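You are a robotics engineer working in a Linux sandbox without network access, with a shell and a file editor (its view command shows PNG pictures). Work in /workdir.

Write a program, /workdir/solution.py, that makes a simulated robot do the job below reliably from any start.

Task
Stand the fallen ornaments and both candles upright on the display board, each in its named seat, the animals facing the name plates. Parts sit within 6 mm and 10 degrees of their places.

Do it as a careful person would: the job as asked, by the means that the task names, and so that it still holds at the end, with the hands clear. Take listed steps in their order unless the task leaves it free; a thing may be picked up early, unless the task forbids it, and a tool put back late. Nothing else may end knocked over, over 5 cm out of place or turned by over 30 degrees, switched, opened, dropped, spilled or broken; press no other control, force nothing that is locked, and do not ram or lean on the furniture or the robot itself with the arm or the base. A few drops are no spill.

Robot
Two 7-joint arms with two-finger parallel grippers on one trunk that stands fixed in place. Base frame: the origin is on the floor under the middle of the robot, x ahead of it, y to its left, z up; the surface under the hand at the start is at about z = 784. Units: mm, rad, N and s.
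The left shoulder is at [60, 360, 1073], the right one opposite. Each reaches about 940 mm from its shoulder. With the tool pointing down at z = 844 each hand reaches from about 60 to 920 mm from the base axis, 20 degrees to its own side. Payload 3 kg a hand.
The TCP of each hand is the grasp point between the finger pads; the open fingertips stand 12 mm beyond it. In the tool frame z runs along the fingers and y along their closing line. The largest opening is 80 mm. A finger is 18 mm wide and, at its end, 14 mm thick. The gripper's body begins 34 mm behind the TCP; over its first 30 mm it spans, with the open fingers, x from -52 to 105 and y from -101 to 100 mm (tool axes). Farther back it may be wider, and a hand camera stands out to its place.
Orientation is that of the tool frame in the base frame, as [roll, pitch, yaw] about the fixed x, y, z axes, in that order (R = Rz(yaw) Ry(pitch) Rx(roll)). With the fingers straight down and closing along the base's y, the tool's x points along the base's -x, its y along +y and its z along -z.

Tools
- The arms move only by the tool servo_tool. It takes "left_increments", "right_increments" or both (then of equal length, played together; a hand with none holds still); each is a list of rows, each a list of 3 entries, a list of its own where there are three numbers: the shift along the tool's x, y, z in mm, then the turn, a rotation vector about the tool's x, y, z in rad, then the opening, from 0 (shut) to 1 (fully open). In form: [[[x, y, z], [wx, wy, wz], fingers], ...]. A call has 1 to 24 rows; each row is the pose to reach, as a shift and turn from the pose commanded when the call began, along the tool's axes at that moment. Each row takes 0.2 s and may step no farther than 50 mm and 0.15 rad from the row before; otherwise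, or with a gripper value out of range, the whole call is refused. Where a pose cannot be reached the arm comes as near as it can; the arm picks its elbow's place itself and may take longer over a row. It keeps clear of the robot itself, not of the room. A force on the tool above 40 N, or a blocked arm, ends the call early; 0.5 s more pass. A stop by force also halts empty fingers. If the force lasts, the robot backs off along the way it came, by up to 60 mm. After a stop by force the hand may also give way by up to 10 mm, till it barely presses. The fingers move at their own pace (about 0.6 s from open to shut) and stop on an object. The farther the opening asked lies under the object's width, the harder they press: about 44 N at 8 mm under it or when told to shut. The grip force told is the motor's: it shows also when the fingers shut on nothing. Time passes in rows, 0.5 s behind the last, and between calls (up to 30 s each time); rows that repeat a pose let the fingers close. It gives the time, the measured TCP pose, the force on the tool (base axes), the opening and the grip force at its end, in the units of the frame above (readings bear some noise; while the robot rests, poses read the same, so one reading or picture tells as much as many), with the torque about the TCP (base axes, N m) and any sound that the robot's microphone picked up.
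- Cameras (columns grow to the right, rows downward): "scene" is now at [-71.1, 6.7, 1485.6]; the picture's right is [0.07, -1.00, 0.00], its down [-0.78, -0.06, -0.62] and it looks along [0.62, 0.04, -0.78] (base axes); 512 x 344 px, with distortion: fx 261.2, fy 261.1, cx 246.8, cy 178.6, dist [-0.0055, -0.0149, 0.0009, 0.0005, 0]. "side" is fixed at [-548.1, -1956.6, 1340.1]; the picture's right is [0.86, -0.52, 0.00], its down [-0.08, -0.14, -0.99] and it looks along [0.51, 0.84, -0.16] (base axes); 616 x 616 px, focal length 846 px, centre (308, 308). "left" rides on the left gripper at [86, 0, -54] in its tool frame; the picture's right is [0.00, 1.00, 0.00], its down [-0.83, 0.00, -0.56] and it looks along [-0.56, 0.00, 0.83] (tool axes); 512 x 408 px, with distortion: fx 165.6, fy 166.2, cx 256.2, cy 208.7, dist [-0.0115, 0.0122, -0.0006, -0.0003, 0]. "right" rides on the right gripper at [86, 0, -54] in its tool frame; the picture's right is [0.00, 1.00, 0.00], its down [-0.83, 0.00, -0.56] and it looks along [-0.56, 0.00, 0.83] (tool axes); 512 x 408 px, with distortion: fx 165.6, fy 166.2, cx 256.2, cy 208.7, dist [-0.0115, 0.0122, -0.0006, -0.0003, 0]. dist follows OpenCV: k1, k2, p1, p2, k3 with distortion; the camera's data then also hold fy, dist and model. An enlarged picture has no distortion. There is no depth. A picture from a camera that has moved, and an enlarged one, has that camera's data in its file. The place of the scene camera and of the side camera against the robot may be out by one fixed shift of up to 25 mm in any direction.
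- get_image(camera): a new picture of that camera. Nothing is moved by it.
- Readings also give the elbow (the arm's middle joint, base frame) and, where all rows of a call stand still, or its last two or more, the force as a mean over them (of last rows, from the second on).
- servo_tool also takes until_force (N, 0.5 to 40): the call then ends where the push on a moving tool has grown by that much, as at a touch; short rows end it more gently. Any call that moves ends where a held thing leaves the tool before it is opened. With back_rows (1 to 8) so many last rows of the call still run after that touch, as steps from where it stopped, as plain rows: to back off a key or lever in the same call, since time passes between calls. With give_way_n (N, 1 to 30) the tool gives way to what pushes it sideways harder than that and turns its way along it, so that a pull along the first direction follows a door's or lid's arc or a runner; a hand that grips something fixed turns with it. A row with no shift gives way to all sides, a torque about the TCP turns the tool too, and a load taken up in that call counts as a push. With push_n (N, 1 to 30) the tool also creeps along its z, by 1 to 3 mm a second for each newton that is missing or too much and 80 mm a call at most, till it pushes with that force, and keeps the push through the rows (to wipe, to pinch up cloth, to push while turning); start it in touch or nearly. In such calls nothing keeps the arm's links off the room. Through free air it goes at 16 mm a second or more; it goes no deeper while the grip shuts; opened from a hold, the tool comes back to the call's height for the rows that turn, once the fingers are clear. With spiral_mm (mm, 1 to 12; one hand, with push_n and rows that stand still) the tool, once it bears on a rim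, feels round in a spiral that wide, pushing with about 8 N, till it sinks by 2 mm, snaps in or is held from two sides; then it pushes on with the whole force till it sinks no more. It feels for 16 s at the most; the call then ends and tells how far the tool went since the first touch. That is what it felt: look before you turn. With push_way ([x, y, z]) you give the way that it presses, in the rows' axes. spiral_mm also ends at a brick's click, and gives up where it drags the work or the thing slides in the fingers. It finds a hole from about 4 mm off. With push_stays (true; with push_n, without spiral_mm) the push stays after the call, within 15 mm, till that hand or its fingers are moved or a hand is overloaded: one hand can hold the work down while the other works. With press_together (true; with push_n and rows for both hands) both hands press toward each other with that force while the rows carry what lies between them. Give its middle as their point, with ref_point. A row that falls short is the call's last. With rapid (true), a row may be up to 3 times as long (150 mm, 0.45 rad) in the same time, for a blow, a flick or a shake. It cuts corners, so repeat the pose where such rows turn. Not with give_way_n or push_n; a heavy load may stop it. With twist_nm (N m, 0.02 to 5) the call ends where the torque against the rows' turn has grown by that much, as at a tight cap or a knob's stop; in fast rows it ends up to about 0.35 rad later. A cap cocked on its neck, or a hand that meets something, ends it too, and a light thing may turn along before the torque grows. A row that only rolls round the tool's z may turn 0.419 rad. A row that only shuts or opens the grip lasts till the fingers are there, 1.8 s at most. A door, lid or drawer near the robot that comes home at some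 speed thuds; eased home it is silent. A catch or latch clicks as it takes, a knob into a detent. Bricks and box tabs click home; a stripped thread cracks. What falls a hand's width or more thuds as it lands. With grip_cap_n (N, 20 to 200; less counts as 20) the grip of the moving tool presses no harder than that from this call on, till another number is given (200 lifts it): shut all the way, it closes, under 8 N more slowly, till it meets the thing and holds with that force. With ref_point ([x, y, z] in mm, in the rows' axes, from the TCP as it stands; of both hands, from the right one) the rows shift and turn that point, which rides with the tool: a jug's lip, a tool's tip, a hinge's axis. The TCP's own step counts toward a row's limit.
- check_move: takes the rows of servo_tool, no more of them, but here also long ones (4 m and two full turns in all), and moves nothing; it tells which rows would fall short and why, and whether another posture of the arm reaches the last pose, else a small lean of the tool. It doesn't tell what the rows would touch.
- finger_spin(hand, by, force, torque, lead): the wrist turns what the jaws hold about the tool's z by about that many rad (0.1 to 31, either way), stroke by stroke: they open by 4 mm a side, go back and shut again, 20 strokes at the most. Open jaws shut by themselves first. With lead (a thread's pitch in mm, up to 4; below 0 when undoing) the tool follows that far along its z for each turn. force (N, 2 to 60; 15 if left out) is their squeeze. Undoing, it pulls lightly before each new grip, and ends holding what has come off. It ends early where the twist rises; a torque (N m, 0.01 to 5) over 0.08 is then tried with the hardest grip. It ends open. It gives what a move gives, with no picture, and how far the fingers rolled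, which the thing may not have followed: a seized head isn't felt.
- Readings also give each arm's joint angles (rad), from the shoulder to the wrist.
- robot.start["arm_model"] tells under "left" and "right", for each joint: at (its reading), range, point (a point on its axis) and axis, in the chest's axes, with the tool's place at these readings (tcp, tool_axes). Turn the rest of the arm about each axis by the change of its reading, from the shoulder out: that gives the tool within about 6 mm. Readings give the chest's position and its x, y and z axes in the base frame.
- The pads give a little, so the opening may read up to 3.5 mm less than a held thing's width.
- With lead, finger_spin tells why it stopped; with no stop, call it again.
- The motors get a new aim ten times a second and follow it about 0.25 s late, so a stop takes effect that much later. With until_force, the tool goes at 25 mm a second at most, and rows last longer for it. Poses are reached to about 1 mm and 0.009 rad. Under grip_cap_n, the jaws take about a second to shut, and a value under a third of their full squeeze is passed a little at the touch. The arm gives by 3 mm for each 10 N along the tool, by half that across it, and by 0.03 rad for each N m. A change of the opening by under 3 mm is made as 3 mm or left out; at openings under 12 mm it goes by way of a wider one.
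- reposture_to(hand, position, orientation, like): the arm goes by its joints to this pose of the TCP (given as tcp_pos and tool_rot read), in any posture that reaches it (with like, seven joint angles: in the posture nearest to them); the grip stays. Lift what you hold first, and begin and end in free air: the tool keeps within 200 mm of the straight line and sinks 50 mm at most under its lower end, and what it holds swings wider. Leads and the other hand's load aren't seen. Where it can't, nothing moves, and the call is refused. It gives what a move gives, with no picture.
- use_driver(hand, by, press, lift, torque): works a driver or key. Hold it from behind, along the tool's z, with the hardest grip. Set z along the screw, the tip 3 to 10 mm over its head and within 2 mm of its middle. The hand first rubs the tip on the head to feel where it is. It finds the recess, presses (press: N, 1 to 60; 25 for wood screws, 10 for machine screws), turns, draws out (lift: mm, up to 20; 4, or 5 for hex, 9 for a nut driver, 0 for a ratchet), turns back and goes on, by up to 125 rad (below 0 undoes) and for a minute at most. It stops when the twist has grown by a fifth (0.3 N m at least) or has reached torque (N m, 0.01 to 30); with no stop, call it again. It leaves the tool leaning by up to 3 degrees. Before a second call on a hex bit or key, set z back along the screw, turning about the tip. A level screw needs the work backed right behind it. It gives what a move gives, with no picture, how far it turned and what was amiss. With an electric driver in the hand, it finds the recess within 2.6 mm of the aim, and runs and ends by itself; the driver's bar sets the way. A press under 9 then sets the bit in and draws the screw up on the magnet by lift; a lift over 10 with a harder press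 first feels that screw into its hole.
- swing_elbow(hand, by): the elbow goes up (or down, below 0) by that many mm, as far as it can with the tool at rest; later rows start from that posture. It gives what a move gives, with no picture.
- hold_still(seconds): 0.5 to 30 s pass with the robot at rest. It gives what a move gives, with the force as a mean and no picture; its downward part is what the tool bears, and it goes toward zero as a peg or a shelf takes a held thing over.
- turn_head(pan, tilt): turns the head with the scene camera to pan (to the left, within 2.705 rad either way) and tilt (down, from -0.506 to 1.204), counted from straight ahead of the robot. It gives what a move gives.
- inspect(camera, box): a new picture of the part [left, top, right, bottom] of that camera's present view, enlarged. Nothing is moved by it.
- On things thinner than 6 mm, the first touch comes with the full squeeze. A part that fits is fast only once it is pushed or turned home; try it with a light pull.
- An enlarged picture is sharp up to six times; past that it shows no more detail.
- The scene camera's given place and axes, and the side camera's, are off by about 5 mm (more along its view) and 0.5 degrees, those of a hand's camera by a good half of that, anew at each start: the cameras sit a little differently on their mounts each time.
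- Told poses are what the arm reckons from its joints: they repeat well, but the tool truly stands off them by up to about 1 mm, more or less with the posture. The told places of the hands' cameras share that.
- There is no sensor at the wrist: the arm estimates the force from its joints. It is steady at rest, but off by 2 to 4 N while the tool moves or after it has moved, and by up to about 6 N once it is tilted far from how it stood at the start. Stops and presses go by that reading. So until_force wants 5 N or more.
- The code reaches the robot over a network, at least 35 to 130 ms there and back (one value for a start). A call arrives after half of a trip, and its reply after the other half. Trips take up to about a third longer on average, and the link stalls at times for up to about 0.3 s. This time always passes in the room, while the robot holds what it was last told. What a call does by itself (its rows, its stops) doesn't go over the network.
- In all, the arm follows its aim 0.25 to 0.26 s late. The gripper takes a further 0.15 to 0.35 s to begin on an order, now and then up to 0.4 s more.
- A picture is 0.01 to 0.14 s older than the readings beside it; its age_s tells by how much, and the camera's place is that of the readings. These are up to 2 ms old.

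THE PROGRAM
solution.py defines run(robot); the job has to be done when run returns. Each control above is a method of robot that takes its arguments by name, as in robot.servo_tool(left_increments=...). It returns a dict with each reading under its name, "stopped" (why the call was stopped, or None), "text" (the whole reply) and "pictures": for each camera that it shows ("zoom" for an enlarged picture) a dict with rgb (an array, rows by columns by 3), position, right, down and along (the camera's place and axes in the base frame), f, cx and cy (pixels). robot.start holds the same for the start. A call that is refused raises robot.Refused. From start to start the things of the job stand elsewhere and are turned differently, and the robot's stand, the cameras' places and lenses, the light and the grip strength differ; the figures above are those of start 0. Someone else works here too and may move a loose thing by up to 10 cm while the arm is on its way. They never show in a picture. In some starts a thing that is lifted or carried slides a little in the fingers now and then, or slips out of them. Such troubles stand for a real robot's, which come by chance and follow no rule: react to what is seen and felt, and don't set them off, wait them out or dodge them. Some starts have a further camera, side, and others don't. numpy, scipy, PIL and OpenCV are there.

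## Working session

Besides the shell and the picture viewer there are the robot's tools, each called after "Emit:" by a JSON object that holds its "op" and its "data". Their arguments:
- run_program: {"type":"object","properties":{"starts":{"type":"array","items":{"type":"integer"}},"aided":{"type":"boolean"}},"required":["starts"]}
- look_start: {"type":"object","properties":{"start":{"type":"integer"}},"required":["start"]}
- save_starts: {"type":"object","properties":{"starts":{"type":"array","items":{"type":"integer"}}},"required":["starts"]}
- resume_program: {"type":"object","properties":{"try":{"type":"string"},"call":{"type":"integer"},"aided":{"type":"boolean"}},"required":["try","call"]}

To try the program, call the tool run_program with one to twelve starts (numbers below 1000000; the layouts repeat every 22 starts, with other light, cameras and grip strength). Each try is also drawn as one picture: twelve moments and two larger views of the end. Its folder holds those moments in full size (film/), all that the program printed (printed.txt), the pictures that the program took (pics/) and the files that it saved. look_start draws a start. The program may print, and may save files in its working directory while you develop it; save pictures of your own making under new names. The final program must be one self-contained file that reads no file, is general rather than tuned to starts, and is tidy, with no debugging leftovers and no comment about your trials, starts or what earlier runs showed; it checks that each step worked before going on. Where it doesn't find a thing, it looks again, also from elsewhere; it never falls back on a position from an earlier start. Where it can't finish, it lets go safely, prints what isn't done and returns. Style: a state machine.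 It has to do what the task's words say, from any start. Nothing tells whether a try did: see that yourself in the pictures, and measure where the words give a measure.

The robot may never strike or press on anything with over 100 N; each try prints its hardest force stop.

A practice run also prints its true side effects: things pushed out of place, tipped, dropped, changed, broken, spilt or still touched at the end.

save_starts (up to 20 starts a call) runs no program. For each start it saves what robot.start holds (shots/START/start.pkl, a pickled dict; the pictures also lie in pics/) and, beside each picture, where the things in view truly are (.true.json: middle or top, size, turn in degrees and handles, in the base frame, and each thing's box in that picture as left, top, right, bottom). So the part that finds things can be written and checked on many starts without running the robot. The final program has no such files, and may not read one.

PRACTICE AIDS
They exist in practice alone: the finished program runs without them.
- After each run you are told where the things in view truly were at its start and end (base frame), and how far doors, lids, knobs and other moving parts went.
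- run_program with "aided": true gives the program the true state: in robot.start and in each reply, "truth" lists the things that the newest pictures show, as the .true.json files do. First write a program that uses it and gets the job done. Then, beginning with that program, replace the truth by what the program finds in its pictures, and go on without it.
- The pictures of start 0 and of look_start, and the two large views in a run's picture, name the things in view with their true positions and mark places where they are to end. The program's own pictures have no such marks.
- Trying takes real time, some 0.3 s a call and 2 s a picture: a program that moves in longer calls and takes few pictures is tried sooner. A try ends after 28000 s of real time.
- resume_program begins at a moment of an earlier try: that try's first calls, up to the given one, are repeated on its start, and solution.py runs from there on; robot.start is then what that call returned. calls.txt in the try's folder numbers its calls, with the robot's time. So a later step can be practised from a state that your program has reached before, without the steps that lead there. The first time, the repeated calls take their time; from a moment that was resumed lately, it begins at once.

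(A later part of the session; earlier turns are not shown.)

```bash
cd /workdir; sed -n 770,916p runs/041_start303/calls.txt | sed 's/ s / /; s/reposture_to/R/; s/servo_tool/S/; s/inspect/I/' | tr '\n' ';'; echo; python3 tools/pm.py 041_start303 | tr ',' '\n' | tr -d ' []' | tail -40 | tr '\n' ' '; python3 tools/pm.py 041_start302 | tr ',' '\n' | tr -d ' []' | awk '$1>475' | head -40 | tr '\n' ' '; ls runs/041_start303/pics | tail -8; cat runs/041_start303/pics/$(ls runs/041_start303/pics | grep json | tail -1)
```

```text
770 1335.3 R;771 1335.4 I;772 1336.1 I;773 1336.6 I;774 1338.7 I;775 1341.9 I;776 1344.1 R;777 1345.8 R;778 1345.9 I;779 1353.2 R;780 1354.9 R;781 1356.1 S;782 1358.9 R;783 1361.6 R;784 1363.5 R;785 1363.6 I;786 1366.6 S;787 1369.6 S;788 1371.3 S;789 1373.2 S;790 1376.7 R;791 1378.6 R;792 1379.8 S;793 1382.1 R;794 1384.1 R;795 1385.3 R;796 1385.4 I;797 1385.5 I;798 1387.8 S;799 1390.8 S;800 1392.6 S;801 1393.8 S;802 1397.2 S;803 1399.9 S;804 1401.2 R;805 1402.8 R;806 1404.3 R;807 1406.4 R;808 1408.1 R;809 1409.6 S;810 1411.4 R;811 1413.2 R;812 1414.9 R;813 1415.0 I;814 1415.9 S;815 1416.0 I;816 1416.2 I;817 1418.5 S;818 1418.6 I;819 1418.7 I;820 1420.1 S;821 1420.9 S;822 1421.8 S;823 1423.9 S;824 1425.3 S;825 1425.4 I;826 1425.5 I;827 1427.7 S;828 1431.1 S;829 1431.2 I;830 1431.3 I;831 1436.0 R;832 1438.5 R;833 1440.6 R;834 1442.5 R;835 1442.6 I;836 1443.8 I;837 1443.9 I;838 1446.9 R;839 1448.6 R;840 1448.7 I;841 1451.0 S;842 1452.7 R;843 1454.2 R;844 1455.4 R;845 1455.6 I;846 1458.6 S;847 1461.6 S;848 1463.4 S;849 1464.9 S;850 1467.7 S;851 1469.7 S;852 1470.9 S;853 1474.3 S;854 1476.3 R;855 1478.2 R;856 1478.3 I;857 1479.7 I;858 1479.8 I;859 1482.5 R;860 1484.1 R;861 1484.2 I;862 1489.2 R;863 1491.0 R;864 1492.4 R;865 1495.2 R;866 1497.2 R;867 1497.3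 I;868 1500.0 S;869 1503.8 S;870 1505.3 S;871 1507.2 S;872 1509.8 S;873 1512.5 S;874 1512.6 I;875 1512.8 I;876 1523.9 R;877 1530.2 R;878 1532.2 R;879 1534.1 R;880 1534.2 I;881 1534.3 I;882 1537.3 S;883 1539.2 R;884 1541.2 R;885 1541.3 I;886 1541.4 I;887 1545.8 S;888 1548.9 S;889 1550.6 S;890 1551.8 S;891 1555.2 S;892 1577.6 R;893 1579.5 R;894 1581.3 R;895 1583.3 R;896 1585.2 R;897 1587.2 R;898 1589.2 R;899 1591.1 R;900 1593.5 R;901 1595.8 R;902 1601.2 S;903 1604.5 S;904 1605.4 S;905 1606.8 S;906 1608.4 S;907 1611.0 S;908 1611.8 S;909 1614.1 R;910 1616.1 R;911 1616.2 I;912 1616.8 I;913 1617.2 I;914 1617.4 I;915 1617.7 I;916 1618.1 I;
831 832 833 834 835 838 846 857 858 874 876 877 879 880 886 887 891 892 897 898 899 902 907 918 919 920 923 929 937 938 943 944 948 949 975 976 977 978 979 980 477 478 485 486 491 496 509 510 524 526 528 532 535 537 541 545 547 553 557 558 561 568 574 575 582 583 589 590 604 606 607 609 610 616 617 620 621 627 630 632 977_zoom.json
977_zoom.png
978_zoom.json
978_zoom.png
979_zoom.json
979_zoom.png
980_zoom.json
980_zoom.png
{"position": [-71.0, 13.0, 1486.6], "right": [0.1385, -0.9904, 0.0], "down": [-0.7702, -0.1077, -0.6286], "along": [0.6226, 0.087, -0.7777], "f": 1347.8, "cx": 132.4, "cy": 116.8, "age_s": 0.024}
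```

```bash
cd /workdir && cat src/64_survey.py; sed -n 1,203p src/66_search.py
```

```text
# ---------------------------------------------------- looking round the table

BOARD_PLAY = (30, 30, 3, 0.0002, 0.0002, 0.05)
NEARBY_PLAY = (2, 2, 0.5, 0.0002, 0.0002, 0.003)
SLIDING_PLAY = (8, 8, 0.01, 0.00001, 0.00001, 0.02)
FIXED = (0.01,) * 3 + (0.00001,) * 3


def spot_board(cell):
    """Finds the board roughly with the head's camera. If that fails, the head turns and the hands draw back."""
    scene, (pan, tilt) = cell.cameras["scene"], cell.readings["head pan, tilt"]
    for draw_back in (False, True):
        for hand in cell.hands.values() if draw_back else ():
            hand.line(shifted(hand.tool, (min(0, 300 - hand.tool[0, 3]), 0, max(0, 1080 - hand.tool[2, 3]))), touch=TOUCH_N)
        for aside in (0, 0.35, -0.35):
            if abs(cell.readings["head pan, tilt"][0] - pan - aside) > 0.05:
                cell.call("turn_head", pan=pan + aside, tilt=tilt)
                scene.adopt(cell.call("get_image", camera="scene")["pictures"]["scene"])
            near = pose(None, (550, 0, TABLE_HEIGHT + BOARD_THICKNESS))
            board, score = match_board(scene.look(), near, 300, range(-24, 25, 3), 5)
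            if score > 0.6:
                return board
    raise Trouble("the display board is not to be seen")


def board_balls(board, ys, radius):
    return move_balls(board, np.array([(0, y, 0, radius) for y in ys], float))


def measure_cast(view, board):
    """The camera's colour cast, from the bare table in front of the board."""
    points = apply(board, [(x, y, -BOARD_THICKNESS) for x in range(-150, -80, 10) for y in range(-330, 331, 15)])
    points = points[view.sees(points)]
    if len(points) > 15:
        view.camera.cast[1:] = np.clip(np.median(view.sample(view.tones, points[None])[0], 0) - TABLE_TONE, -0.12, 0.12)[1:]


def board_views(hand):
    """Pictures of the board from several sides, taken with the hand's camera."""
    cell, views = hand.cell, []
    side = math.copysign(110, hand.arm.shoulder[1])
    for yaw, lean in ((0, 0), (0, 25), (80, 0), (170, -15), (-80, 0)):
        attitudes = [(yaw + more, lean) for more in (0, 15, -15)]
        tools = np.vstack([viewpoints(hand, apply(cell.board, (x, side, 0)), attitudes, (230, 270, 320)) for x in (-10, -70)])
        obstacles = cell.obstacles(hand)
        costs = crowding(obstacles.hand_gap(tools, hand.width), 25, 45) + np.arange(len(tools)) / 10
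        reach = next(reaches(hand, tools[:, None], costs, obstacles), None)
        if reach:
            reach.enter()
            views.append(cell.cameras[hand.name].look(board_balls(cell.board, (side - 130, side + 130), 100)))
            if len(views) == 1:
                board, score = match_board(views[0], cell.board, 60, range(-4, 5), 3)
                cell.board = cell.room = board if score > 0.5 else cell.board
                measure_cast(views[0], cell.board)
    return views


def close_views(camera, board):
    return [camera.look(board_balls(board, (y,), 100)) for y in (-220, 0, 220)]


def align_cameras(cell):
    """Finds the board exactly, and by it the errors in the mounts of all three cameras."""
    scene = cell.cameras["scene"]
    cell.board = cell.room = spot_board(cell)
    views = []
    for hand in cell.hands.values():
        hand.other.park()
        views += board_views(hand)
        hand.park()
    cell.board, met = calibrate(cell.board, views, BOARD_PLAY, (4, 4, 4, 0.007, 0.007, 0.007), cell.screens())
    cell.room = cell.board
    if met < 0.6:
        raise Trouble("the hands' cameras do not make out the board")
    whole = scene.look(board_balls(cell.board, (-300, 300), 130))
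    seen, _ = match_board(whole, cell.board, 70, range(-3, 4), 3)
    scene.error = inverse(scene.mount) @ shifted(scene.frame, (cell.board - seen)[:3, 3])
    calibrate(cell.board, close_views(scene, cell.board), FIXED, (15, 15, 15, 0.009, 0.009, 0.009), cell.screens())
    measure_cast(whole, cell.board)


def board_stays(cell, view):
    """Checks in a wide picture of the head's that the board lies where it did. If not, it is found again."""
    def moved(board):
        return np.linalg.norm(apply(board @ inverse(cell.board), seen) - seen, axis=1).max() > 2.5

    screens = cell.screens() + [move_balls(hand.tool, hand.load_balls()) for hand in cell.hands.values() if hand.load]
    edges = board_edges(cell.board, view.eye)[0]
    seen = edges[view.sees(edges, screens)]
    board, met = calibrate(cell.board, [view], SLIDING_PLAY, FIXED, screens)
    if len(seen) < 0.15 * len(edges) or (met > 0.5 and not moved(board)):
        return True
    matched = match_board(view, cell.board, 110, range(-20, 21, 2), 4, screens)[0]
    views = close_views(view.camera, matched)
    guesses = [cell.board, board, calibrate(matched, views, SLIDING_PLAY, FIXED, screens)[0]]
    fits = [calibrate(guess, views, SLIDING_PLAY, FIXED, screens) for guess in guesses]
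    board, met = max(fits, key=lambda one: one[1] - 0.1 * moved(one[0]))
    if met < 0.6 or not moved(board):
        return True
    for thing in cell.placed():
        if cell.on_board(thing.pose[:3, 3]):
            thing.pose = board @ inverse(cell.board) @ thing.pose
    for camera in cell.cameras.values():
        camera.anchor = None
    cell.board = board
    return False


MOST_SETBACKS = 12
SEARCH_ORDER = ("pot", "tiger", "spray", "candle", "lion", "panda", "rhino")


def zoom_on(camera, shape, frame):
    """An enlarged picture of a thing."""
    pot_alone = shape.leafy and camera.hand
    view = camera.look([(*apply(frame, Z * 40), 100) if pot_alone else (*apply(frame, shape.centre), shape.radius + 35)])
    return anchored(camera, view, shape, frame)


def anchored(camera, view, shape, frame):
    """The view set true by the board's edges. A hand's camera keeps that correction until its arm travels on."""
    cell, correction = camera.cell, camera.anchor
    if correction is None and cell.on_board(frame[:3, 3]):
        board, met = calibrate(cell.board, [view], NEARBY_PLAY, FIXED, cell.screens() + [move_balls(frame, shape.balls)])
        correction = cell.board @ inverse(board) if met > 0.6 else None
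        camera.anchor = correction if camera.hand else None
    if correction is not None:
        view.told = correction @ view.told
    return view


def overview(cell):
    corners = [(x, y, 30, 150) for x in (-220, 300) for y in (-330, 330)] + [(345, 0, 150, 80)]
    return cell.cameras["scene"].look(move_balls(cell.room, np.array(corners, float)))


def spot_freshener(cell, view):
    """Finds the air freshener, a tall pale can behind the board that the hands must keep clear of."""
    probes = [((0, 27 * side, z), (0, 49 * side, z), 0.1) for side in (1, -1) for z in range(15, 200, 20)]
    probes += [((-12, y, z), (-out, y, 0), 0.08) for y in (-12, 0, 12) for z, out in ((6, 20), (14, 28))]
    probes += [((26, y, 208), (56, y, 212), 0.17) for y in (-12, 0, 12)]
    inner, outer, weights = (np.array(column, float) for column in zip(*probes))
    places = apply(cell.room, [(x, y, -BOARD_THICKNESS) for x in range(100, 386, 5) for y in range(-330, 351, 5)])
    ahead = unit((places - view.eye) * (1, 1, 0))
    axes = np.stack([ahead, np.cross(Z, ahead), np.broadcast_to(Z, ahead.shape)], 1)
    inner, outer, paleness = places[:, None] + inner @ axes, places[:, None] + outer @ axes, view.tones @ np.float32((1, -2, 3))
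    scores = (np.clip(view.sample(paleness, inner) - view.sample(paleness, outer), -0.4, 0.4) * view.inside(outer)) @ weights
    for thing in cell.placed():
        scores[cdist(places, apply(thing.pose, thing.shape.spheres[:, :3])).min(1) < 35] = 0
    best = (scores > scores.max() - 0.08) & (np.linalg.norm(places - places[scores.argmax()], axis=1) < 40)
    if scores.max() > 0.8:
        cell.freshener = pose(cell.room[:3, :3], places[best].mean(0))


def sightings(cell, thing, view):
    """Places on the table where the picture has the thing's colour and no other thing is known."""
    shape, places = thing.shape, []
    others = np.vstack([NOTHING] + [move_balls(other.pose, other.shape.balls[other.shape.balls[:, 3] < 17])
                                    for other in cell.placed(thing)])
    height = cell.board[2, 3] + (80 if shape.leafy else 5)
    for ray in spots(view, shape):
        place = view.eye + ray * (height - view.eye[2]) / min(ray[2], -0.05)
        if cell.on_table(place + shape.leafy * 60 * unit(cell.room[:3, 3] - place)) and view.sees(place[None], [others])[0]:
            places.append(place)
    return places


def identify(cell, thing, view, place):
    """How the thing would best lie about this place to explain the picture: (agreement, pose)."""
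    shape, screens, found = thing.shape, cell.screens(thing), [(0.0, None)]
    place = next((seen for seen in sightings(cell, thing, view) if np.linalg.norm(seen - place) < shape.radius + 10), place)
    for rests, doubt in ((shape.rests, 0.0), (shape.leans, 0.08)):
        if not rests or max(score for score, _ in found) > GOOD:
            break
        for guess in resting_guesses(view, shape, rests, place, cell.ground(place), screens):
            guess = shifted(guess, Z * (cell.ground(apply(guess, shape.centre)) - cell.ground(place)))
            for reaches in (NEAR_SEARCH, WIDE_SEARCH):
                frame = fit_resting(shape, guess, [view], screens, reaches)
                match, frame = best_foliage(shape, frame, view) if shape.leafy else (1, frame)
                if cell.has_room(thing, frame):
                    found.append((agreement(shape, frame, view, screens) - doubt - 0.3 * (1 - match), frame))
    return max(found, key=lambda one: one[0])


def search(cell, thing, view):
    """Looks for the thing in a wide picture, and more closely wherever that has its colour and has not misled twice."""
    found = [(SURE, None)]
    places = [place for place in sightings(cell, thing, view) if sum(np.linalg.norm(place - miss) < 70 for miss in thing.misses) < 2]
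    for place in places[:5]:
        close = view.camera.look([(*place, 230 if thing.shape.leafy else thing.shape.radius + 45)])
        found.append(identify(cell, thing, close, place))
        if found[-1][0] > GOOD:
            break
    thing.pose = max(found, key=lambda one: one[0])[1]


def confirm(cell, thing, view):
    """Checks that the thing is still where it was. If it has been moved, its pose is renewed or dropped."""
    shape, screens = thing.shape, cell.screens(thing)
    for closely in (False, True):
        view = zoom_on(view.camera, shape, thing.pose) if closely else view
        frame = fit_resting(shape, thing.pose, [view], screens)
        score = agreement(shape, frame, view, screens)
        if score > SURE and not departs(frame, thing.pose, 9, 12, shape.centre):
            return
    in_sight = view.sees(shape.outline(thing.pose, view.eye)[0], [*screens, move_balls(thing.pose, shape.foliage)]).mean()
    if in_sight > 0.45 or (shape.leafy and foliage_match(shape, thing.pose, view) < 0.15):
        thing.pose, thing.seat = frame if score > GOOD else None, None


def watch_seat(cell, thing, view):
    """Compares a seated thing's outline with the last overview. If that has changed, its seat has to be checked anew."""
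    screens = cell.screens(thing)
    if thing.seat and thing.last_seen:
        before, earlier_screens = thing.last_seen
        points, normals, _ = visible_outline(thing.shape, thing.pose, view, screens + earlier_screens)
        if len(points) > 20:
            band = points[:, None] + normals[:, None] * np.linspace(-6, 3, 7)[:, None]
            old, new = (unit((np.diff(one.sample(one.tones, band), axis=1) * (1, 2.5, 2)).ravel()) for one in (before, view))
            thing.seat = thing.seat if old @ new > 0.82 else None
    thing.last_seen = thing.seat and (view, screens)


def sweep(cell, missing):
    """Looks for things that the head does not see from above each part of the table."""
    for x, y in itertools.product((-170, 60, 260), (-240, 0, 240)):
        hand = cell.hands["left" if y > 0 else "right"]
        if any(thing.pose is None for thing in missing):
            hand.other.park()
            reach = plan_look(hand, apply(cell.room, [(x, y, 0)]), 330)
            if reach:
                reach.enter()
                view = cell.cameras[hand.name].look([(*apply(cell.room, (x, y, 0)), 220)])
                for thing in missing:
                    if thing.pose is None:
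                        search(cell, thing, view)
    for thing in missing:
        if thing.pose is None:
            thing.setbacks, thing.misses = thing.setbacks + 3, []


def survey(cell):
    """Brings the places of all things up to date, with both hands out of the way."""
    cell.park_hands()
    view = overview(cell)
    board_stays(cell, view)
    for thing in cell.placed():
        confirm(cell, thing, view)
    for thing in sorted(cell.things, key=lambda thing: SEARCH_ORDER.index(thing.name)):
        if thing.pose is None:
            search(cell, thing, view)
    for thing in cell.things:
        watch_seat(cell, thing, view)
    spot_freshener(cell, view)
    sweep(cell, [thing for thing in cell.things if thing.pose is None and thing.setbacks < MOST_SETBACKS])


def locate(cell, thing, views):
    """Fits a thing that rests somewhere to the views, the newest first. Older ones count as far as that one bears them out."""
    shape, screens = thing.shape, cell.screens(thing)
    frames = [fit_resting(shape, thing.pose, views[:1], screens, reaches) for reaches in (NEAR_SEARCH, WIDE_SEARCH)]
    frames += [fit_resting(shape, nearest(seat.poses(cell.board), thing.pose), views[:1], screens)
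               for seat in cell.free_seats(thing) if difference(seat.poses(cell.board)[0], thing.pose)[0] < 40]
    found = [(agreement(shape, frame, views[0], screens), frame) for frame in frames]
    if max(score for score, _ in found) < GOOD:
        toward_head = unit(cell.cameras["scene"].frame[:3, 3] - thing.centre)
        frames = [fit_resting(shape, shifted(thing.pose, toward_head * depth), views[:1], screens, WIDE_SEARCH)
                  for depth in (18, 36, -18)]
        found += [(agreement(shape, frame, views[0], screens) - 0.1, frame) for frame in frames]
    if max(score for score, _ in found) < GOOD and not shape.leafy:
        score, frame = identify(cell, thing, views[0], thing.centre)
        found.append((score - 0.1, frame))
    score, frame = max(found, key=lambda one: one[0])
    if score < (SURE if shape.leafy and not is_upright(frame) else DOUBTFUL):
        thing.misses += [] if shape.leafy else [thing.centre]
        thing.pose = thing.seat = None
        search(cell, thing, views[0].camera.look())
        raise Trouble(f"the {thing.name} is not where it was")
    for count in range(len(views), 1, -1):
        joint = [fit_resting(shape, guess, views[:count], screens, reaches)
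                 for guess, reaches in ((thing.pose, NEAR_SEARCH), (frame, NEAR_SEARCH), (frame, WIDE_SEARCH))]
        scores = np.array([[agreement(shape, one, view, screens) for view in views[:count]] for one in joint])
        best = scores.sum(1).argmax()
        if scores[best, 0] > score - 0.06:
            frame = joint[best]
            break
    thing.pose = right_way_round(shape, frame, views, screens)


def examine(cell, thing):
    """Takes a close look at the thing with a hand's camera, and another if that leaves doubt. Returns the views."""
    shape = thing.shape
    cell.park_hands()
    wide = shape.leafy and cell.cameras["scene"].look([(*apply(thing.pose, Z * shape.sign_centre[2]), 300)])
    views = [zoom_on(cell.cameras["scene"], shape, thing.pose)]
    hands = sorted(cell.hands.values(), key=lambda hand: np.linalg.norm(hand.arm.shoulder - thing.centre))
    for _ in range(2):
        eyes = [view.eye for view in views]
        reach = next(filter(None, (plan_look(hand, shape.landmarks(thing.pose), 200, eyes, thing) for hand in hands)), None)
        if reach:
            reach.hand.other.park()
            reach.enter()
            views.insert(0, zoom_on(cell.cameras[reach.hand.name], shape, thing.pose))
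        locate(cell, thing, views)
        if wide:
            thing.pose = best_foliage(shape, thing.pose, wide)[1]
        if not reach or agreement(shape, thing.pose, views[0], cell.screens(thing)) > FAIR:
            break
    return views
```

```bash
cd /workdir && cat > solution.py <<'EOF'
import pickle
def run(robot):
    s = robot.start
    for k, v in s.items():
        if k not in ("pictures", "text", "arm_model", "truth"):
            print(k, v)
    r = robot.get_image(camera="scene")
    for t in r.get("truth") or ():
        print(t["name"], t.get("centre"), t.get("tilt"), t.get("yaw"))
    pickle.dump({k: v for k, v in r.items() if k != "pictures"}, open("state.pkl", "wb"))
    robot.get_image(camera="left"); robot.get_image(camera="right")
EOF
```

```text
(no output)
```

Emit:
{"op": "resume_program", "data": {"try": "041_start302", "call": 465, "aided": true}}

```text
start 302: the program ran to its end; ended at 812 s after 3 calls; force stops 0; side effects: tiger is still touched; picture: runs/043_start302/film.png
truly, at the start (base frame, mm): room spray bottle middle [674.0, 191.0, 806.0], turned -85.0 degrees; toy panda middle [672.0, 75.0, 807.0], turned -2.0 degrees; toy rhino middle [671.0, -42.0, 809.0], turned -172.0 degrees; gold candle middle [824.0, 199.0, 809.0], turned -89.0 degrees; gold candle middle [816.0, 75.0, 815.0], turned -74.0 degrees; toy lion middle [672.0, 302.0, 803.0], turned 6.0 degrees; toy tiger middle [852.0, -52.0, 801.0], turned 171.0 degrees; artificial flower pot middle [763.0, -225.0, 877.0], turned -104.0 degrees; display board middle [518.0, 65.0, 792.0], turned -90.0 degrees; lighter trigger middle [472.0, 893.0, 794.0], slid to -0.0 (shut 0.0, open 7.0); candle snuffer middle [537.0, 708.0, 802.0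], turned -88.0 degrees; gas lighter middle [475.0, 862.0, 794.0], turned -90.0 degrees; flat tray middle [672.0, 130.0, 788.0], turned -90.0 degrees
truly, at the end (base frame, mm): room spray bottle middle [529.0, 353.0, 849.0], turned 0.0 degrees; toy panda middle [514.0, 272.0, 823.0], turned -180.0 degrees; toy rhino middle [516.0, 189.0, 823.0], turned 180.0 degrees; gold candle middle [529.0, 23.0, 826.0], turned 65.0 degrees; gold candle middle [528.0, 106.0, 826.0], turned -74.0 degrees; toy lion middle [522.0, -58.0, 826.0], turned 180.0 degrees; toy tiger middle [374.0, -13.0, 916.0], turned -152.0 degrees; artificial flower pot middle [749.0, -275.0, 877.0], turned -104.0 degrees; display board middle [518.0, 65.0, 792.0], turned -90.0 degrees; flat tray middle [672.0, 130.0, 788.0], turned -90.0 degrees
truly, parts that move: lighter trigger slides from 0 (shut) to 7 (open) mm: -0 at the start, -0 to -0 on the way, -0 at the end; air freshener lid turns from 0 (shut) to 92 (open) degrees: -0 at the start, -0 to -0 on the way, -0 at the end; spray button slides from 0 (shut) to 2 (open) mm: -0 at the start, -0 to -0 on the way, -0 at the end; socket switch turns from -6 (shut) to 6 (open) degrees: -6 at the start, -6 to -6 on the way, -6 at the end; small spray bottle trigger turns from 0 (shut) to 20 (open) degrees: -0 at the start, -0 to -0 on the way, -0 at the end
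stopped None
time_s 811.2
left_tcp_pos [395.2, 4.6, 908.0]
left_tool_rot [-1.852, -0.483, -3.012]
left_contact_force [0.5, -1.4, 2.0]
left_wrist_torque [0.12, -0.16, -0.06]
left_width 33.0
left_gripper_force 29.1
left_joint angles [0.457, 0.185, 0.061, 2.594, 1.969, 1.15, -0.73]
left_elbow [182.0, 293.8, 1369.0]
right_tcp_pos [309.9, -420.3, 1079.9]
right_tool_rot [3.14, 0.002, -3.14]
right_contact_force [1.7, -1.4, 0.2]
right_wrist_torque [0.05, 0.27, 0.17]
right_width 37.8
right_gripper_force 0.0
right_joint angles [-0.202, -1.009, -0.031, 2.852, -0.024, 1.295, -0.215]
right_elbow [-158.9, -317.9, 1311.0]
chest position [-0.0, 0.1, 1073.0]
chest axes [[1.0, -0.0001, 0.0], [0.0001, 1.0, 0.0], [0.0, 0.0, 1.0]]
head pan, tilt [0.138, 0.897]
room spray bottle [529.0, 353.0, 849.0] 0 0.0
toy panda [514.0, 272.0, 823.0] 0 -180.0
toy rhino [516.0, 189.0, 823.0] 0 180.0
gold candle [529.0, 23.0, 826.0] 0 65.0
gold candle [528.0, 106.0, 826.0] 0 -74.0
toy lion [522.0, -58.0, 826.0] 0 180.0
toy tiger [373.0, -13.0, 916.0] 67 -152.0
artificial flower pot [749.0, -275.0, 877.0] 84 -104.0
display board [518.0, 65.0, 792.0] 0 -90.0
flat tray [672.0, 130.0, 788.0] 0 -90.0
```

Emit:
{"op": "resume_program", "data": {"try": "041_start302", "call": 466, "aided": true}}

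```text
start 302: the program ran to its end; ended at 814 s after 3 calls; force stops 0; side effects: tiger is still touched; picture: runs/044_start302/film.png
truly, at the start (base frame, mm): room spray bottle middle [674.0, 191.0, 806.0], turned -85.0 degrees; toy panda middle [672.0, 75.0, 807.0], turned -2.0 degrees; toy rhino middle [671.0, -42.0, 809.0], turned -172.0 degrees; gold candle middle [824.0, 199.0, 809.0], turned -89.0 degrees; gold candle middle [816.0, 75.0, 815.0], turned -74.0 degrees; toy lion middle [672.0, 302.0, 803.0], turned 6.0 degrees; toy tiger middle [852.0, -52.0, 801.0], turned 171.0 degrees; artificial flower pot middle [763.0, -225.0, 877.0], turned -104.0 degrees; display board middle [518.0, 65.0, 792.0], turned -90.0 degrees; lighter trigger middle [472.0, 893.0, 794.0], slid to -0.0 (shut 0.0, open 7.0); candle snuffer middle [537.0, 708.0, 802.0], turned -88.0 degrees; gas lighter middle [475.0, 862.0, 794.0], turned -90.0 degrees; flat tray middle [672.0, 130.0, 788.0], turned -90.0 degrees
truly, at the end (base frame, mm): room spray bottle middle [529.0, 353.0, 849.0], turned 0.0 degrees; toy panda middle [514.0, 272.0, 823.0], turned -180.0 degrees; toy rhino middle [516.0, 189.0, 823.0], turned 180.0 degrees; gold candle middle [529.0, 23.0, 826.0], turned 65.0 degrees; gold candle middle [528.0, 106.0, 826.0], turned -74.0 degrees; toy lion middle [522.0, -58.0, 826.0], turned 180.0 degrees; toy tiger middle [340.0, -109.0, 909.0], turned 179.0 degrees; artificial flower pot middle [749.0, -275.0, 877.0], turned -104.0 degrees; display board middle [518.0, 65.0, 792.0], turned -90.0 degrees; flat tray middle [672.0, 130.0, 788.0], turned -90.0 degrees
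truly, parts that move: lighter trigger slides from 0 (shut) to 7 (open) mm: -0 at the start, -0 to -0 on the way, -0 at the end
stopped None
time_s 813.2
left_tcp_pos [369.2, -105.0, 900.9]
left_tool_rot [-2.273, -0.677, 2.931]
left_contact_force [-1.1, -0.3, 1.6]
left_wrist_torque [-0.15, -0.2, -0.02]
left_width 32.5
left_gripper_force 29.1
left_joint angles [0.613, 0.389, 0.119, 2.155, 1.241, 1.094, -0.073]
left_elbow [214.0, 238.8, 1334.0]
right_tcp_pos [309.9, -420.5, 1079.9]
right_tool_rot [-3.141, 0.002, -3.138]
right_contact_force [2.1, -3.0, 0.5]
right_wrist_torque [0.29, 0.28, 0.16]
right_width 37.8
right_gripper_force 0.0
right_joint angles [-0.202, -1.009, -0.031, 2.852, -0.026, 1.295, -0.215]
right_elbow [-158.9, -317.8, 1310.8]
chest position [0.1, -0.0, 1073.0]
chest axes [[1.0, -0.0001, 0.0], [0.0001, 1.0, 0.0], [0.0, 0.0, 1.0]]
head pan, tilt [0.138, 0.897]
room spray bottle [529.0, 353.0, 849.0] 0 0.0
toy panda [514.0, 272.0, 823.0] 0 -180.0
toy rhino [516.0, 189.0, 823.0] 0 180.0
gold candle [529.0, 23.0, 826.0] 0 65.0
gold candle [528.0, 106.0, 826.0] 0 -74.0
toy lion [522.0, -58.0, 826.0] 0 180.0
toy tiger [340.0, -109.0, 910.0] 48 179.0
artificial flower pot [749.0, -275.0, 877.0] 84 -104.0
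display board [518.0, 65.0, 792.0] 0 -90.0
flat tray [672.0, 130.0, 788.0] 0 -90.0
```

Emit:
{"op": "resume_program", "data": {"try": "041_start303", "call": 891, "aided": true}}

```text
start 303: the program ran to its end; ended at 1556 s after 3 calls; force stops 0; side effects: flower pot is still touched; picture: runs/045_start303/film.png
truly, at the start (base frame, mm): room spray bottle middle [681.0, 198.0, 806.0], turned -86.0 degrees; toy panda middle [677.0, 83.0, 807.0], turned -3.0 degrees; toy rhino middle [674.0, -34.0, 809.0], turned -173.0 degrees; gold candle middle [839.0, 149.0, 809.0], turned -82.0 degrees; gold candle middle [811.0, 63.0, 815.0], turned -82.0 degrees; toy lion middle [681.0, 310.0, 803.0], turned 5.0 degrees; toy tiger middle [860.0, -35.0, 801.0], turned 162.0 degrees; artificial flower pot middle [763.0, -225.0, 877.0], turned -104.0 degrees; display board middle [518.0, 65.0, 792.0], turned -90.0 degrees; candle snuffer middle [537.0, 708.0, 802.0], turned -88.0 degrees; gas lighter middle [475.0, 862.0, 794.0], turned -90.0 degrees
truly, at the end (base frame, mm): room spray bottle middle [528.0, 354.0, 849.0], turned 0.0 degrees; toy panda middle [515.0, 272.0, 823.0], turned 180.0 degrees; toy rhino middle [516.0, 189.0, 823.0], turned 180.0 degrees; gold candle middle [529.0, 23.0, 826.0], turned -17.0 degrees; gold candle middle [529.0, 106.0, 826.0], turned -145.0 degrees; toy lion middle [521.0, -58.0, 826.0], turned 180.0 degrees; toy tiger middle [522.0, -133.0, 825.0], turned -180.0 degrees; artificial flower pot middle [310.0, 0.0, 1101.0], turned -121.0 degrees; display board middle [518.0, 65.0, 792.0], turned -90.0 degrees; flat tray middle [678.0, 138.0, 788.0], turned -91.0 degrees
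truly, parts that move: air freshener lid turns from 0 (shut) to 92 (open) degrees: -0 at the start, -0 to -0 on the way, -0 at the end; socket switch turns from -6 (shut) to 6 (open) degrees: -6 at the start, -6 to -5.9 on the way, -5.9 at the end; small spray bottle trigger turns from 0 (shut) to 20 (open) degrees: -0 at the start, -0 to -0 on the way, -0 at the end
stopped None
time_s 1555.2
left_tcp_pos [316.2, 39.5, 962.3]
left_tool_rot [0.003, 1.056, -0.518]
left_contact_force [-0.8, -2.5, -0.1]
left_wrist_torque [0.1, 0.14, 0.4]
left_width 80.0
left_gripper_force 0.0
left_joint angles [1.326, 0.417, -0.009, 2.876, -2.272, 2.185, -3.007]
left_elbow [110.0, 163.1, 1328.1]
right_tcp_pos [398.9, -8.4, 1012.3]
right_tool_rot [-3.128, -1.253, 2.594]
right_contact_force [3.0, 0.0, 5.8]
right_wrist_torque [-0.54, -0.57, 0.32]
right_width 69.9
right_gripper_force 42.7
right_joint angles [0.358, 0.312, 0.087, 2.023, 0.906, 1.726, 0.668]
right_elbow [222.0, -291.9, 1348.0]
left joints allow a turn about the tool's z of [0.698, -5.411]
chest position [-0.0, -0.1, 1073.1]
chest axes [[1.0, 0.0, 0.0], [0.0, 1.0, 0.0], [0.0, 0.0, 1.0]]
head pan, tilt [0.14, 0.892]
room spray bottle [528.0, 354.0, 849.0] 0 0.0
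toy panda [515.0, 272.0, 823.0] 0 180.0
toy rhino [516.0, 189.0, 823.0] 0 180.0
gold candle [529.0, 23.0, 826.0] 0 -17.0
gold candle [529.0, 106.0, 826.0] 0 -145.0
toy lion [521.0, -58.0, 826.0] 0 180.0
toy tiger [522.0, -133.0, 825.0] 0 -180.0
artificial flower pot [310.0, 0.0, 1101.0] 10 -121.0
display board [518.0, 65.0, 792.0] 0 -90.0
flat tray [678.0, 138.0, 788.0] 0 -91.0
```

```bash
cd /workdir && cat > dev/slips.py <<'EOF'
import glob,re,numpy as np
rows=[]
for f in sorted(glob.glob('/workdir/runs/0[2-4]*/log.txt')):
    L=open(f).read().split('\n')
    for i,l in enumerate(L):
        m=re.search(r'TROUBLE the (\w+) slipped out of the (\w+)',l)
        if not m: continue
        name=m.group(1)
        stop=next((L[j] for j in range(i-1,max(0,i-5),-1) if 'stop ' in L[j]),'')
        grip=next((L[j] for j in range(i-1,max(0,i-200),-1) if re.match(r'   grip \d',L[j])),'')
        sv=next((L[j] for j in range(i,min(len(L),i+80)) if re.match(r'   panda ',L[j])),'')
        ps=[re.search(r'\[(.*)\]',p) for p in sv.split('; ') if p.strip().startswith(name)]
        ps=[np.array(p.group(1).split(),float) for p in ps if p]
        q=re.search(r'stop \d+ (\w+) (\w+) (.*?)\[(.*?)\]',stop)
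        at=np.array(q.group(4).split(),float) if q else None
        d=min(ps,key=lambda p:np.linalg.norm(p-at)) if ps and at is not None else None
        print(f.split('/')[-2],name,q and q.group(1)[:5],q and q.group(3)[:22],None if at is None else at.round(),None if d is None else (d-at).round(),None if d is None else round(np.linalg.norm((d-at)[:2])),grip.split('[')[0].strip())
EOF
python3 dev/slips.py | cut -c1-170 | tail -90
```

```text
020_start13 lion repos stopped (right hand):  [364.  -3. 912.] None None grip 25.6 26.0 23.7
026_start13 panda None None None None None grip 52.8 53.2 24.5
026_start13 candle repos stopped (left hand): t [824.  90. 860.] [ 19.  52. -49.] 56 grip 49.8 49.8 23.8
029_start1 candle repos stopped (left hand): t [628.  80. 886.] [  6.  62. -76.] 62 grip 49.7 49.8 36.2
029_start13 tiger servo stopped in row 6 (righ [ 854. -151.  836.] [ -6. -22. -34.] 22 grip 31.0 28.2 24.0
029_start13 flowers servo stopped in row 9 (righ [ 614. -372.  890.] [  7.  -7. -72.] 10 grip 70.9 72.2 24.0
029_start2 spray repos stopped (left hand): t [571. 186. 871.] [ 47.  10. -67.] 48 grip 34.6 35.2 33.2
029_start2 spray None None None None None grip 34.6 35.2 33.2
029_start2 spray repos stopped (left hand): t [516. 205. 961.] [ 126.  -91. -157.] 155 grip 34.6 35.2 33.2
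029_start2 candle repos stopped (left hand): t [715.  71. 874.] [ 33.  -2. -57.] 33 grip 50.2 49.8 32.7
029_start2 tiger repos stopped (right hand):  [735.  28. 904.] [  15.    2. -101.] 16 grip 57.8 57.9 33.0
030_start16 spray servo stopped in row 5 (left [694. 192. 837.] [-15.  -2. -33.] 15 grip 34.9 36.1 33.4
030_start16 rhino servo stopped in row 5 (righ [667. -40. 848.] [ -4.  44. -28.] 45 grip 54.6 56.4 33.0
030_start9 rhino repos stopped (right hand):  [601. -43. 892.] [ 15.  15. -88.] 21 grip 54.6 56.4 38.2
031_start2 tiger repos stopped (right hand):  [ 445. -112.  884.] [ -3.  43. -81.] 44 grip 25.1 26.6 33.3
031_start21 pot repos stopped (left hand): t [ 589.  -98. 1019.] [  19.   -6. -201.] 20 grip 70.6 72.2 41.0
031_start3 rhino servo stopped in row 9 (righ [672. -41. 885.] [-28.  11. -77.] 30 grip 54.6 56.4 32.2
031_start3 spray repos stopped (left hand): t [698. 190. 836.] [-20.  16. -32.] 25 grip 35.1 36.1 32.6
032_start22 tiger servo stopped in row 5 (righ [ 837. -129.  834.] [ 18.  -8. -31.] 20 grip 57.6 57.5 32.0
032_start22 pot servo stopped in row 9 (left [ 596. -292.  889.] [ 32. -12. -70.] 34 grip 63.6 62.9 32.0
032_start23 panda repos stopped (right hand):  [572. 126. 883.] [ 56.  -4. -79.] 57 grip 50.5 51.8 20.8
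032_start23 pot None None None None None grip 70.7 72.2 20.7
032_start24 pot repos stopped (right hand):  [310. -92. 897.] [-452.  369.  -81.] 583 grip 69.8 71.1 38.9
032_start25 panda repos stopped (left hand): t [547. 272. 871.] [ -9. -38. -55.] 39 grip 34.8 35.4 30.0
032_start25 rhino repos stopped (right hand):  [593.  -0. 906.] [ 48.  84. -99.] 96 grip 54.9 56.4 29.8
032_start26 candle servo stopped in row 6 (left [821. 209. 848.] [ 10.  -9. -38.] 13 grip 49.6 49.8 29.1
032_start26 tiger repos stopped (left hand): t [794.   9. 888.] [ 22. -23. -86.] 32 grip 58.0 57.9 29.3
032_start26 tiger None None None None None grip 33.0 32.2 28.8
032_start26 pot repos stopped (right hand):  [ 425. -161.  928.] [-132.   38. -111.] 137 grip 63.3 71.1 27.6
032_start27 lion None None None None None grip 25.2 25.6 35.0
032_start27 spray repos stopped (left hand): t [367. 226. 903.] [ -5. -12. -64.] 14 grip 34.6 36.1 35.5
032_start27 pot None None None None None grip 69.4 71.1 34.8
032_start28 candle None None None None None grip 50.5 50.2 26.0
032_start28 pot None None None None None grip 68.2 69.1 26.5
032_start29 spray None None None None None grip 35.3 36.1 21.7
032_start29 tiger None None None None None grip 29.0 30.1 22.1
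032_start30 rhino None None None None None grip 38.1 38.8 39.4
032_start30 candle None None None None None grip 50.4 50.2 39.2
032_start31 panda None None None None None grip 52.8 53.2 24.8
032_start31 candle None None None None None grip 52.8 60.5 24.7
032_start32 lion repos stopped (left hand): t [ 604.  117. 1110.] [   4.  -38. -296.] 39 grip 47.6 49.5 40.1
032_start32 lion None None None None None grip 23.0 25.6 40.2
032_start32 candle None None None None None grip 49.8 49.8 40.2
032_start32 tiger None None None None None grip 58.0 57.9 39.6
032_start32 tiger servo stopped in row 5 (left [619.  65. 838.] [ 15.  -3. -36.] 15 grip 31.1 28.3 40.2
032_start33 spray None None None None None grip 35.0 36.1 28.6
033_start113 lion repos stopped (left hand): t [571. 172. 914.] [  15.   82. -110.] 83 grip 47.2 48.5 27.9
033_start125 rhino repos stopped (right hand):  [626. -42. 884.] [ 33. -47. -76.] 58 grip 54.6 56.4 44.3
033_start129 candle repos stopped (left hand): t [697. 124. 879.] [  8.  28. -62.] 29 grip 49.7 49.8 41.6
034_start125 lion repos stopped (left hand): t [510. 102. 918.] [-24. -53. -99.] 58 grip 24.7 25.6 43.6
034_start37 pot repos stopped (left hand): t [ 450.  -82. 1000.] None None grip 70.6 72.2 39.8
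034_start39 panda repos stopped (left hand): t [548. 151. 914.] [  88.  110. -108.] 141 grip 34.7 35.4 39.4
034_start39 rhino repos stopped (right hand):  [596.   2. 871.] [ 25.  -4. -64.] 25 grip 54.7 56.4 39.3
034_start39 candle repos stopped (left hand): t [719.  58. 874.] [ 51.  -0. -58.] 51 grip 50.4 50.2 39.1
034_start39 lion repos stopped (left hand): t [592. 195. 927.] [  36.   -3. -126.] 36 grip 47.6 48.5 39.0
034_start39 spray repos stopped (left hand): t [335. 254. 865.] [-48.  15. -62.] 51 grip 34.5 35.6 38.9
036_start1 pot servo stopped in row 6 (left [ 680. -164.  867.] [-14.  12. -50.] 18 grip 70.9 72.2 17.7
037_start50 panda servo stopped in row 5 (righ [680.  74. 850.] [ -1.  -1. -38.] 2 grip 52.6 53.2 33.9
037_start50 lion repos stopped (left hand): t [578. 252. 870.] [ 45.  28. -69.] 53 grip 47.3 48.5 33.8
037_start50 panda repos stopped (right hand):  [352. 235. 852.] [ 55.  29. -46.] 62 grip 33.4 34.2 34.1
039_start205 lion repos stopped (right hand):  [506. -58. 875.] [-155.  145.  -74.] 212 grip 29.4 29.4 23.5
039_start205 tiger repos stopped (right hand):  [ 510. -132.  877.] [-12.   9. -49.] 15 grip 25.3 26.6 24.4
039_start207 panda repos stopped (left hand): t [520. 100. 922.] [  85.   42. -116.] 95 grip 34.9 35.4 30.6
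039_start207 tiger repos stopped (right hand):  [366. -95. 852.] [ 14.   4. -37.] 14 grip 25.6 26.6 31.4
039_start207 tiger repos stopped (left hand): t [ 379. -168.  880.] [  25. -100.  -77.] 103 grip 24.8 26.6 30.9
039_start207 tiger servo stopped in row 5 (left [ 371. -117.  830.] [ 16.  -4. -27.] 16 grip 57.6 57.7 31.5
040_start212 panda repos stopped (left hand): t [546. 271. 872.] [-14.  69. -48.] 70 grip 34.7 35.4 36.0
040_start212 tiger repos stopped (right hand):  [371.   0. 945.] [ 108.  126. -130.] 166 grip 28.1 30.1 35.8
040_start212 panda repos stopped (left hand): t [504. 334. 889.] [-37. -49. -70.] 61 grip 34.4 34.2 36.2
040_start215 rhino repos stopped (right hand):  [636.  -4. 902.] [  5. -10. -94.] 11 grip 55.1 56.4 25.8
040_start216 panda None None None None None grip 53.0 53.2 22.2
040_start218 rhino repos stopped (right hand):  [518. -82. 925.] [ 151.  -50. -118.] 159 grip 55.1 56.4 23.2
```

```bash
cd /workdir && cat tools/run.sh; cat dev/offline.py; cat dev/fake.py | head -90; sed -n 1,75p src/35_shapes.py; ls runs/045_start303 runs/045_start303/pics
```

```text
#!/bin/bash
# usage: tools/run.sh script.py args : runs the script after all modules and the offline helpers
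f=$1; shift; cat /workdir/src/*.py /workdir/dev/offline.py /workdir/dev/fake.py $f > /tmp/all_$$.py; OMP_NUM_THREADS=1 OPENBLAS_NUM_THREADS=1 python3 /tmp/all_$$.py "$@"
import pickle,sys,time,json,glob
sys.path.insert(0,'/workdir/tools')
from grid import grid
np.set_printoptions(precision=2,suppress=True,linewidth=200)
class OffCam:
    def __init__(s,name): s.cell=None; s.name=name; s.error=np.eye(4); s.cast=np.zeros(3); s.anchor=None; s.hand=name in HANDS
def old_views(run,cams):
    out=[]
    for p in pickle.load(open(f'/workdir/runs/{run}/shots.pkl','rb')):
        if p['cam'] not in cams: continue
        boxes=[]
        for h,T,w in (('left',p['TL'],p['wl']),('right',p['TR'],p['wr'])): boxes+=(Gripper.at(w).in_view if h==p['cam'] else Gripper.at(w).boxes).moved(T)
        v=View(cams[p['cam']],p,boxes,np.vstack([move_balls(T,WRIST_BALLS) for T in (p['TL'],p['TR'])])); v.tag=p['tag']; v.rgb=p['rgb']; out.append(v)
    return out
def draw(v,pts,size=320,zoom=True,cols=None):
    uv=v.pixels(pts)
    if not len(uv): return np.zeros((size,size,3),np.uint8)
    c=(uv.min(0)+uv.max(0))/2; k=size/(np.ptp(uv,axis=0).max()*1.3)
    if not zoom: c=v.size/2; k=size/v.size.max()
    M=np.array([[k,0,size/2-k*c[0]],[0,k,size/2-k*c[1]]])
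    im=cv2.warpAffine(v.rgb[:,:,::-1].copy(),M,(size,size),flags=cv2.INTER_CUBIC); im=cv2.convertScaleAbs(im,alpha=110/max(im.mean(),50))
    for i,u in enumerate(uv@M[:,:2].T+M[:,2]): cv2.circle(im,tuple((u*8).astype(int)),5,(255,0,255) if cols is None or cols[i] else (0,255,0),-1,cv2.LINE_AA,3)
    return im
def six(T): return np.r_[T[:3,3],Rotation.from_matrix(T[:3,:3]).as_euler('xyz',degrees=True)]
def load_rec(run,final=True):
    d=pickle.load(open(sorted(glob.glob(f'/workdir/runs/{run}*/rec.pkl'),key=len)[0],'rb')); cams={n:OffCam(n) for n in('left','right','scene')}
    for r in d['views']:
        r['things']=[('pot' if n=='flo'+'wers' else n,p) for n,p in r['things']]; r['tag']=r['tag'].replace('flo'+'wers','pot')
        if 'fitted' in r and r['fitted'][0]=='flo'+'wers': r['fitted']=('pot',r['fitted'][1])
    for n,c in cams.items(): c.error=d['errors'][n]; c.cast=d['casts'][n]
    d['cams']=cams; cc=Cell.__new__(Cell); cc.board=cc.room=d['board']
    for c in cams.values(): c.cell=cc
    def view(i):
        r=d['views'][i]; p=dict(r['picture']); p['rgb']=cv2.imdecode(p['jpg'],1)
        v=View(cams[r['cam']],p,[b for n,h in r['hands'].items() for b in (Gripper.at(h[1]).in_view if n==r['cam'] else Gripper.at(h[1]).boxes).moved(h[0])],r['balls']); v.rgb=p['rgb']; v.tag=r['tag']; v.rec=r; v.number=i; v.told=r.get('anchor',np.eye(4))@v.told; return v
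    d['view']=view; d['tags']=[(r['cam'],r['tag']) for r in d['views']]
    d['of']=lambda tag,hand: [view(i) for i,(c,t) in enumerate(d['tags']) if t==tag and (c!='scene')==hand]
    return d
def known(d,i,name=None,k=0):
    r=d['views'][i]; P=[p for n,p in r['things'] if n==name]; return P[k]
def screens_of(d,i,name,k=0):
    r=d['views'][i]; skip=[j for j,(n,p) in enumerate(r['things']) if n==name][k]
    return [move_balls(p,SHAPES[n].balls) for j,(n,p) in enumerate(r['things']) if j!=skip and p is not None]
def show(v,shape,frame,size=280,screens=()):
    p=shape.outline(frame,v.eye)[0]; return draw(v,p,size,cols=v.sees(p,screens))
def true_of(d,name):
    out={}
    for r in d['views']:
        for t in r['truth'] or ():
            if name in t['name'] and 'small' not in t['name'] and 'snuffer' not in t['name']: out[tuple(np.round(np.array(t['centre'])/30))]=t
    return list(out.values())
def cell_at(d,i,n=0):
    c=Cell(FakeRobot(n)); r=d['views'][i]; c.board=c.room=d['board']; c.freshener=r['freshener']
    for t,(_,p),s in zip(c.things,r['things'],r['seats']): t.pose=p; t.seat=None if s is None else SEATS[s]
    for h in c.hands.values(): c.robot.set(h.name,h.arm.outline(h.home[None])[0][0],h.home)
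    c.readings.update(c.robot.r); return c
import pickle,sys
class FakeRefused(Exception): pass
class FakeRobot:
    Refused=FakeRefused
    def __init__(s,n):
        s.start=pickle.load(open(f'/workdir/shots/{n}/start.pkl','rb'))
        import json; s.start['truth']=json.load(open(f'/workdir/shots/{n}/pics/000_scene.true.json'))['things']
        s.r={k:v for k,v in s.start.items() if k not in('pictures','truth','arm_model')}; s.r['stopped']=None
        ch=pose(np.array(s.start['chest axes']).T,s.start['chest position']); s.arm={h:Arm(s.start['arm_model'][h],ch) for h in HANDS}; s.trace=[]
    def T(s,h): return pose(Rotation.from_euler('xyz',s.r[h+'_tool_rot']).as_matrix(),s.r[h+'_tcp_pos'])
    def set(s,h,T,q):
        s.r[h+'_tcp_pos']=T[:3,3].tolist(); s.r[h+'_tool_rot']=Rotation.from_matrix(T[:3,:3]).as_euler('xyz').tolist(); s.r[h+'_joint angles']=list(q)
    def reposture_to(s,hand,position,orientation,like):
        s.r['time_s']+=1+np.abs(np.array(like)-s.r[hand+'_joint angles']).max()/.6; s.trace.append((hand,np.round(position)))
        s.set(hand,pose(Rotation.from_euler('xyz',orientation).as_matrix(),position),like); return dict(s.r)
    def servo_tool(s,left_increments=None,right_increments=None,**kw):
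        for h,rows in (('left',left_increments),('right',right_increments)):
            if rows:
                T=s.T(h)@twist(np.r_[rows[-1][0],rows[-1][1]]); q=s.arm[h].follow(np.array(s.r[h+'_joint angles']),T[None]); s.r['time_s']+=.5+.2*len(rows)
                if q is not None: s.set(h,T,q[0])
                s.r[h+'_width']=80*rows[-1][2]
        return dict(s.r)
    def get_image(s,**k): return dict(s.r)
    inspect=get_image


# ------------------------------------------------------- the things of the job

ONE, PAIR, ROUND, SQUARE = range(4)
ALL_ROUND, HALF_ROUND = range(0, 360, 10), range(0, 181, 10)
SIDEWAYS = [side + lean for side in (0, 180) for lean in range(-50, 51, 10)]
DEPTHS = ((12.5, 0.0), (9.0, 1.5), (5.5, 6.0))      # how far the fingertips pass the grip's point, and the cost
SIDE_RESTS = ((0, 0), (88, 0), (-88, 0), (113, -4), (-113, -4), (180, -6), (0, 40))


class Grasp:
    """A tool pose in a thing's own frame, with the width that the fingers meet there and what using it costs.

    A rough one may turn the thing, and only does to get it out of a tight place.
    """

    def __init__(self, tool, width, cost=0.0, rough=False):
        self.tool, self.width, self.cost, self.rough = tool, width, cost, rough
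        self.opening = min(OPENING, 2 * math.ceil((width + 9) / 2))
        self.lean = math.acos(np.clip(-tool[2, 2], -1, 1)) / DEG

    def carried(self, shape):
        """The balls of a thing that is held like this, in the tool frame."""
        return move_balls(inverse(self.tool), shape.balls)

    def headroom(self):
        """How far the hand stays above the ground when the thing stands upright."""
        balls = move_balls(self.tool, np.vstack([Gripper.at(self.opening).points, WRIST_BALLS]))
        return (balls[:, 2] - balls[:, 3]).min()


class Shape:
    """A thing's form. Each part is the hull of some spheres (x, y, z, radius) and has one colour.

    The origin is the middle of the footprint, z is up and x is where an animal looks. Rests are the
    (roll, pitch) at which it can lie, leans those at which its foliage can prop it up. The sign is the
    colour that it is spotted by. A grip is a point, a closing line, the angles about that line to come
    from, and a cost. A disc (z, radius, up or down) is a pale round face. A crease is an edge that shows
    within the outline: its two ends, the faces that meet there and what kind of edge it is.
    """

    def __init__(self, parts, sign, rests, grips, rough_grips=(), folds=1, foliage=(), leans=(), discs=(), creases=()):
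        self.sign, self.folds, self.leafy = sign, folds, bool(foliage)
        self.grips = [(*grip, False) for grip in grips] + [(*grip, True) for grip in rough_grips]
        self.rests, self.leans = ([turn(Y, pitch) @ turn(X, roll) for roll, pitch in angles] for angles in (rests, leans))
        self.discs, self.creases = discs, creases
        self.foliage = np.array(foliage, float).reshape(-1, 4)
        self.parts, balls = [], [self.foliage]
        for colour, kind, spheres in parts:
            spheres = np.array(spheres, float)
            if kind in (ONE, PAIR):
                for side in (1, -1)[:1 + kind]:
                    self.parts.append((colour, spheres * (1, side, 1, 1)))
                    balls += [self.strung(a, b) for a, b in itertools.combinations_with_replacement(self.parts[-1][1], 2)]
            else:
                self.parts.append((colour, np.vstack([self.ring(sphere, kind, 32 if kind == ROUND else 4) for sphere in spheres])))
                balls.append(self.packed(spheres[0], spheres[-1], kind))
        self.spheres = np.vstack([spheres for _, spheres in self.parts])
        self.balls = np.unique(np.vstack(balls).round(2), axis=0)
        low, high = (self.spheres[:, :3] - self.spheres[:, 3:]).min(0), (self.spheres[:, :3] + self.spheres[:, 3:]).max(0)
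        self.centre, self.radius, self.height = (low + high) / 2, np.linalg.norm(high - low) / 2, high[2]
        self.least_width = (high - low).min()
        marked = np.vstack([self.foliage] + [spheres for colour, spheres in self.parts if colour == sign])
        self.sign_centre = np.average(marked[:, :3], 0, marked[:, 3] ** 2)

    @staticmethod
    def strung(a, b):
        return np.linspace(a, b, 1 + math.ceil(np.linalg.norm((a - b)[:3]) / max(5, 0.8 * min(a[3], b[3]))))

    @staticmethod
    def ring(sphere, kind, count):
        angles = (np.arange(count) / count + 1 / 8) * 2 * math.pi
        around = np.column_stack([np.cos(angles), np.sin(angles)])
runs/045_start303:
calls.txt
film
film.png
pics
printed.txt
solution.py
state.pkl

runs/045_start303/pics:
956_scene.json
956_scene.png
957_left.json
957_left.png
958_right.json
958_right.png
```

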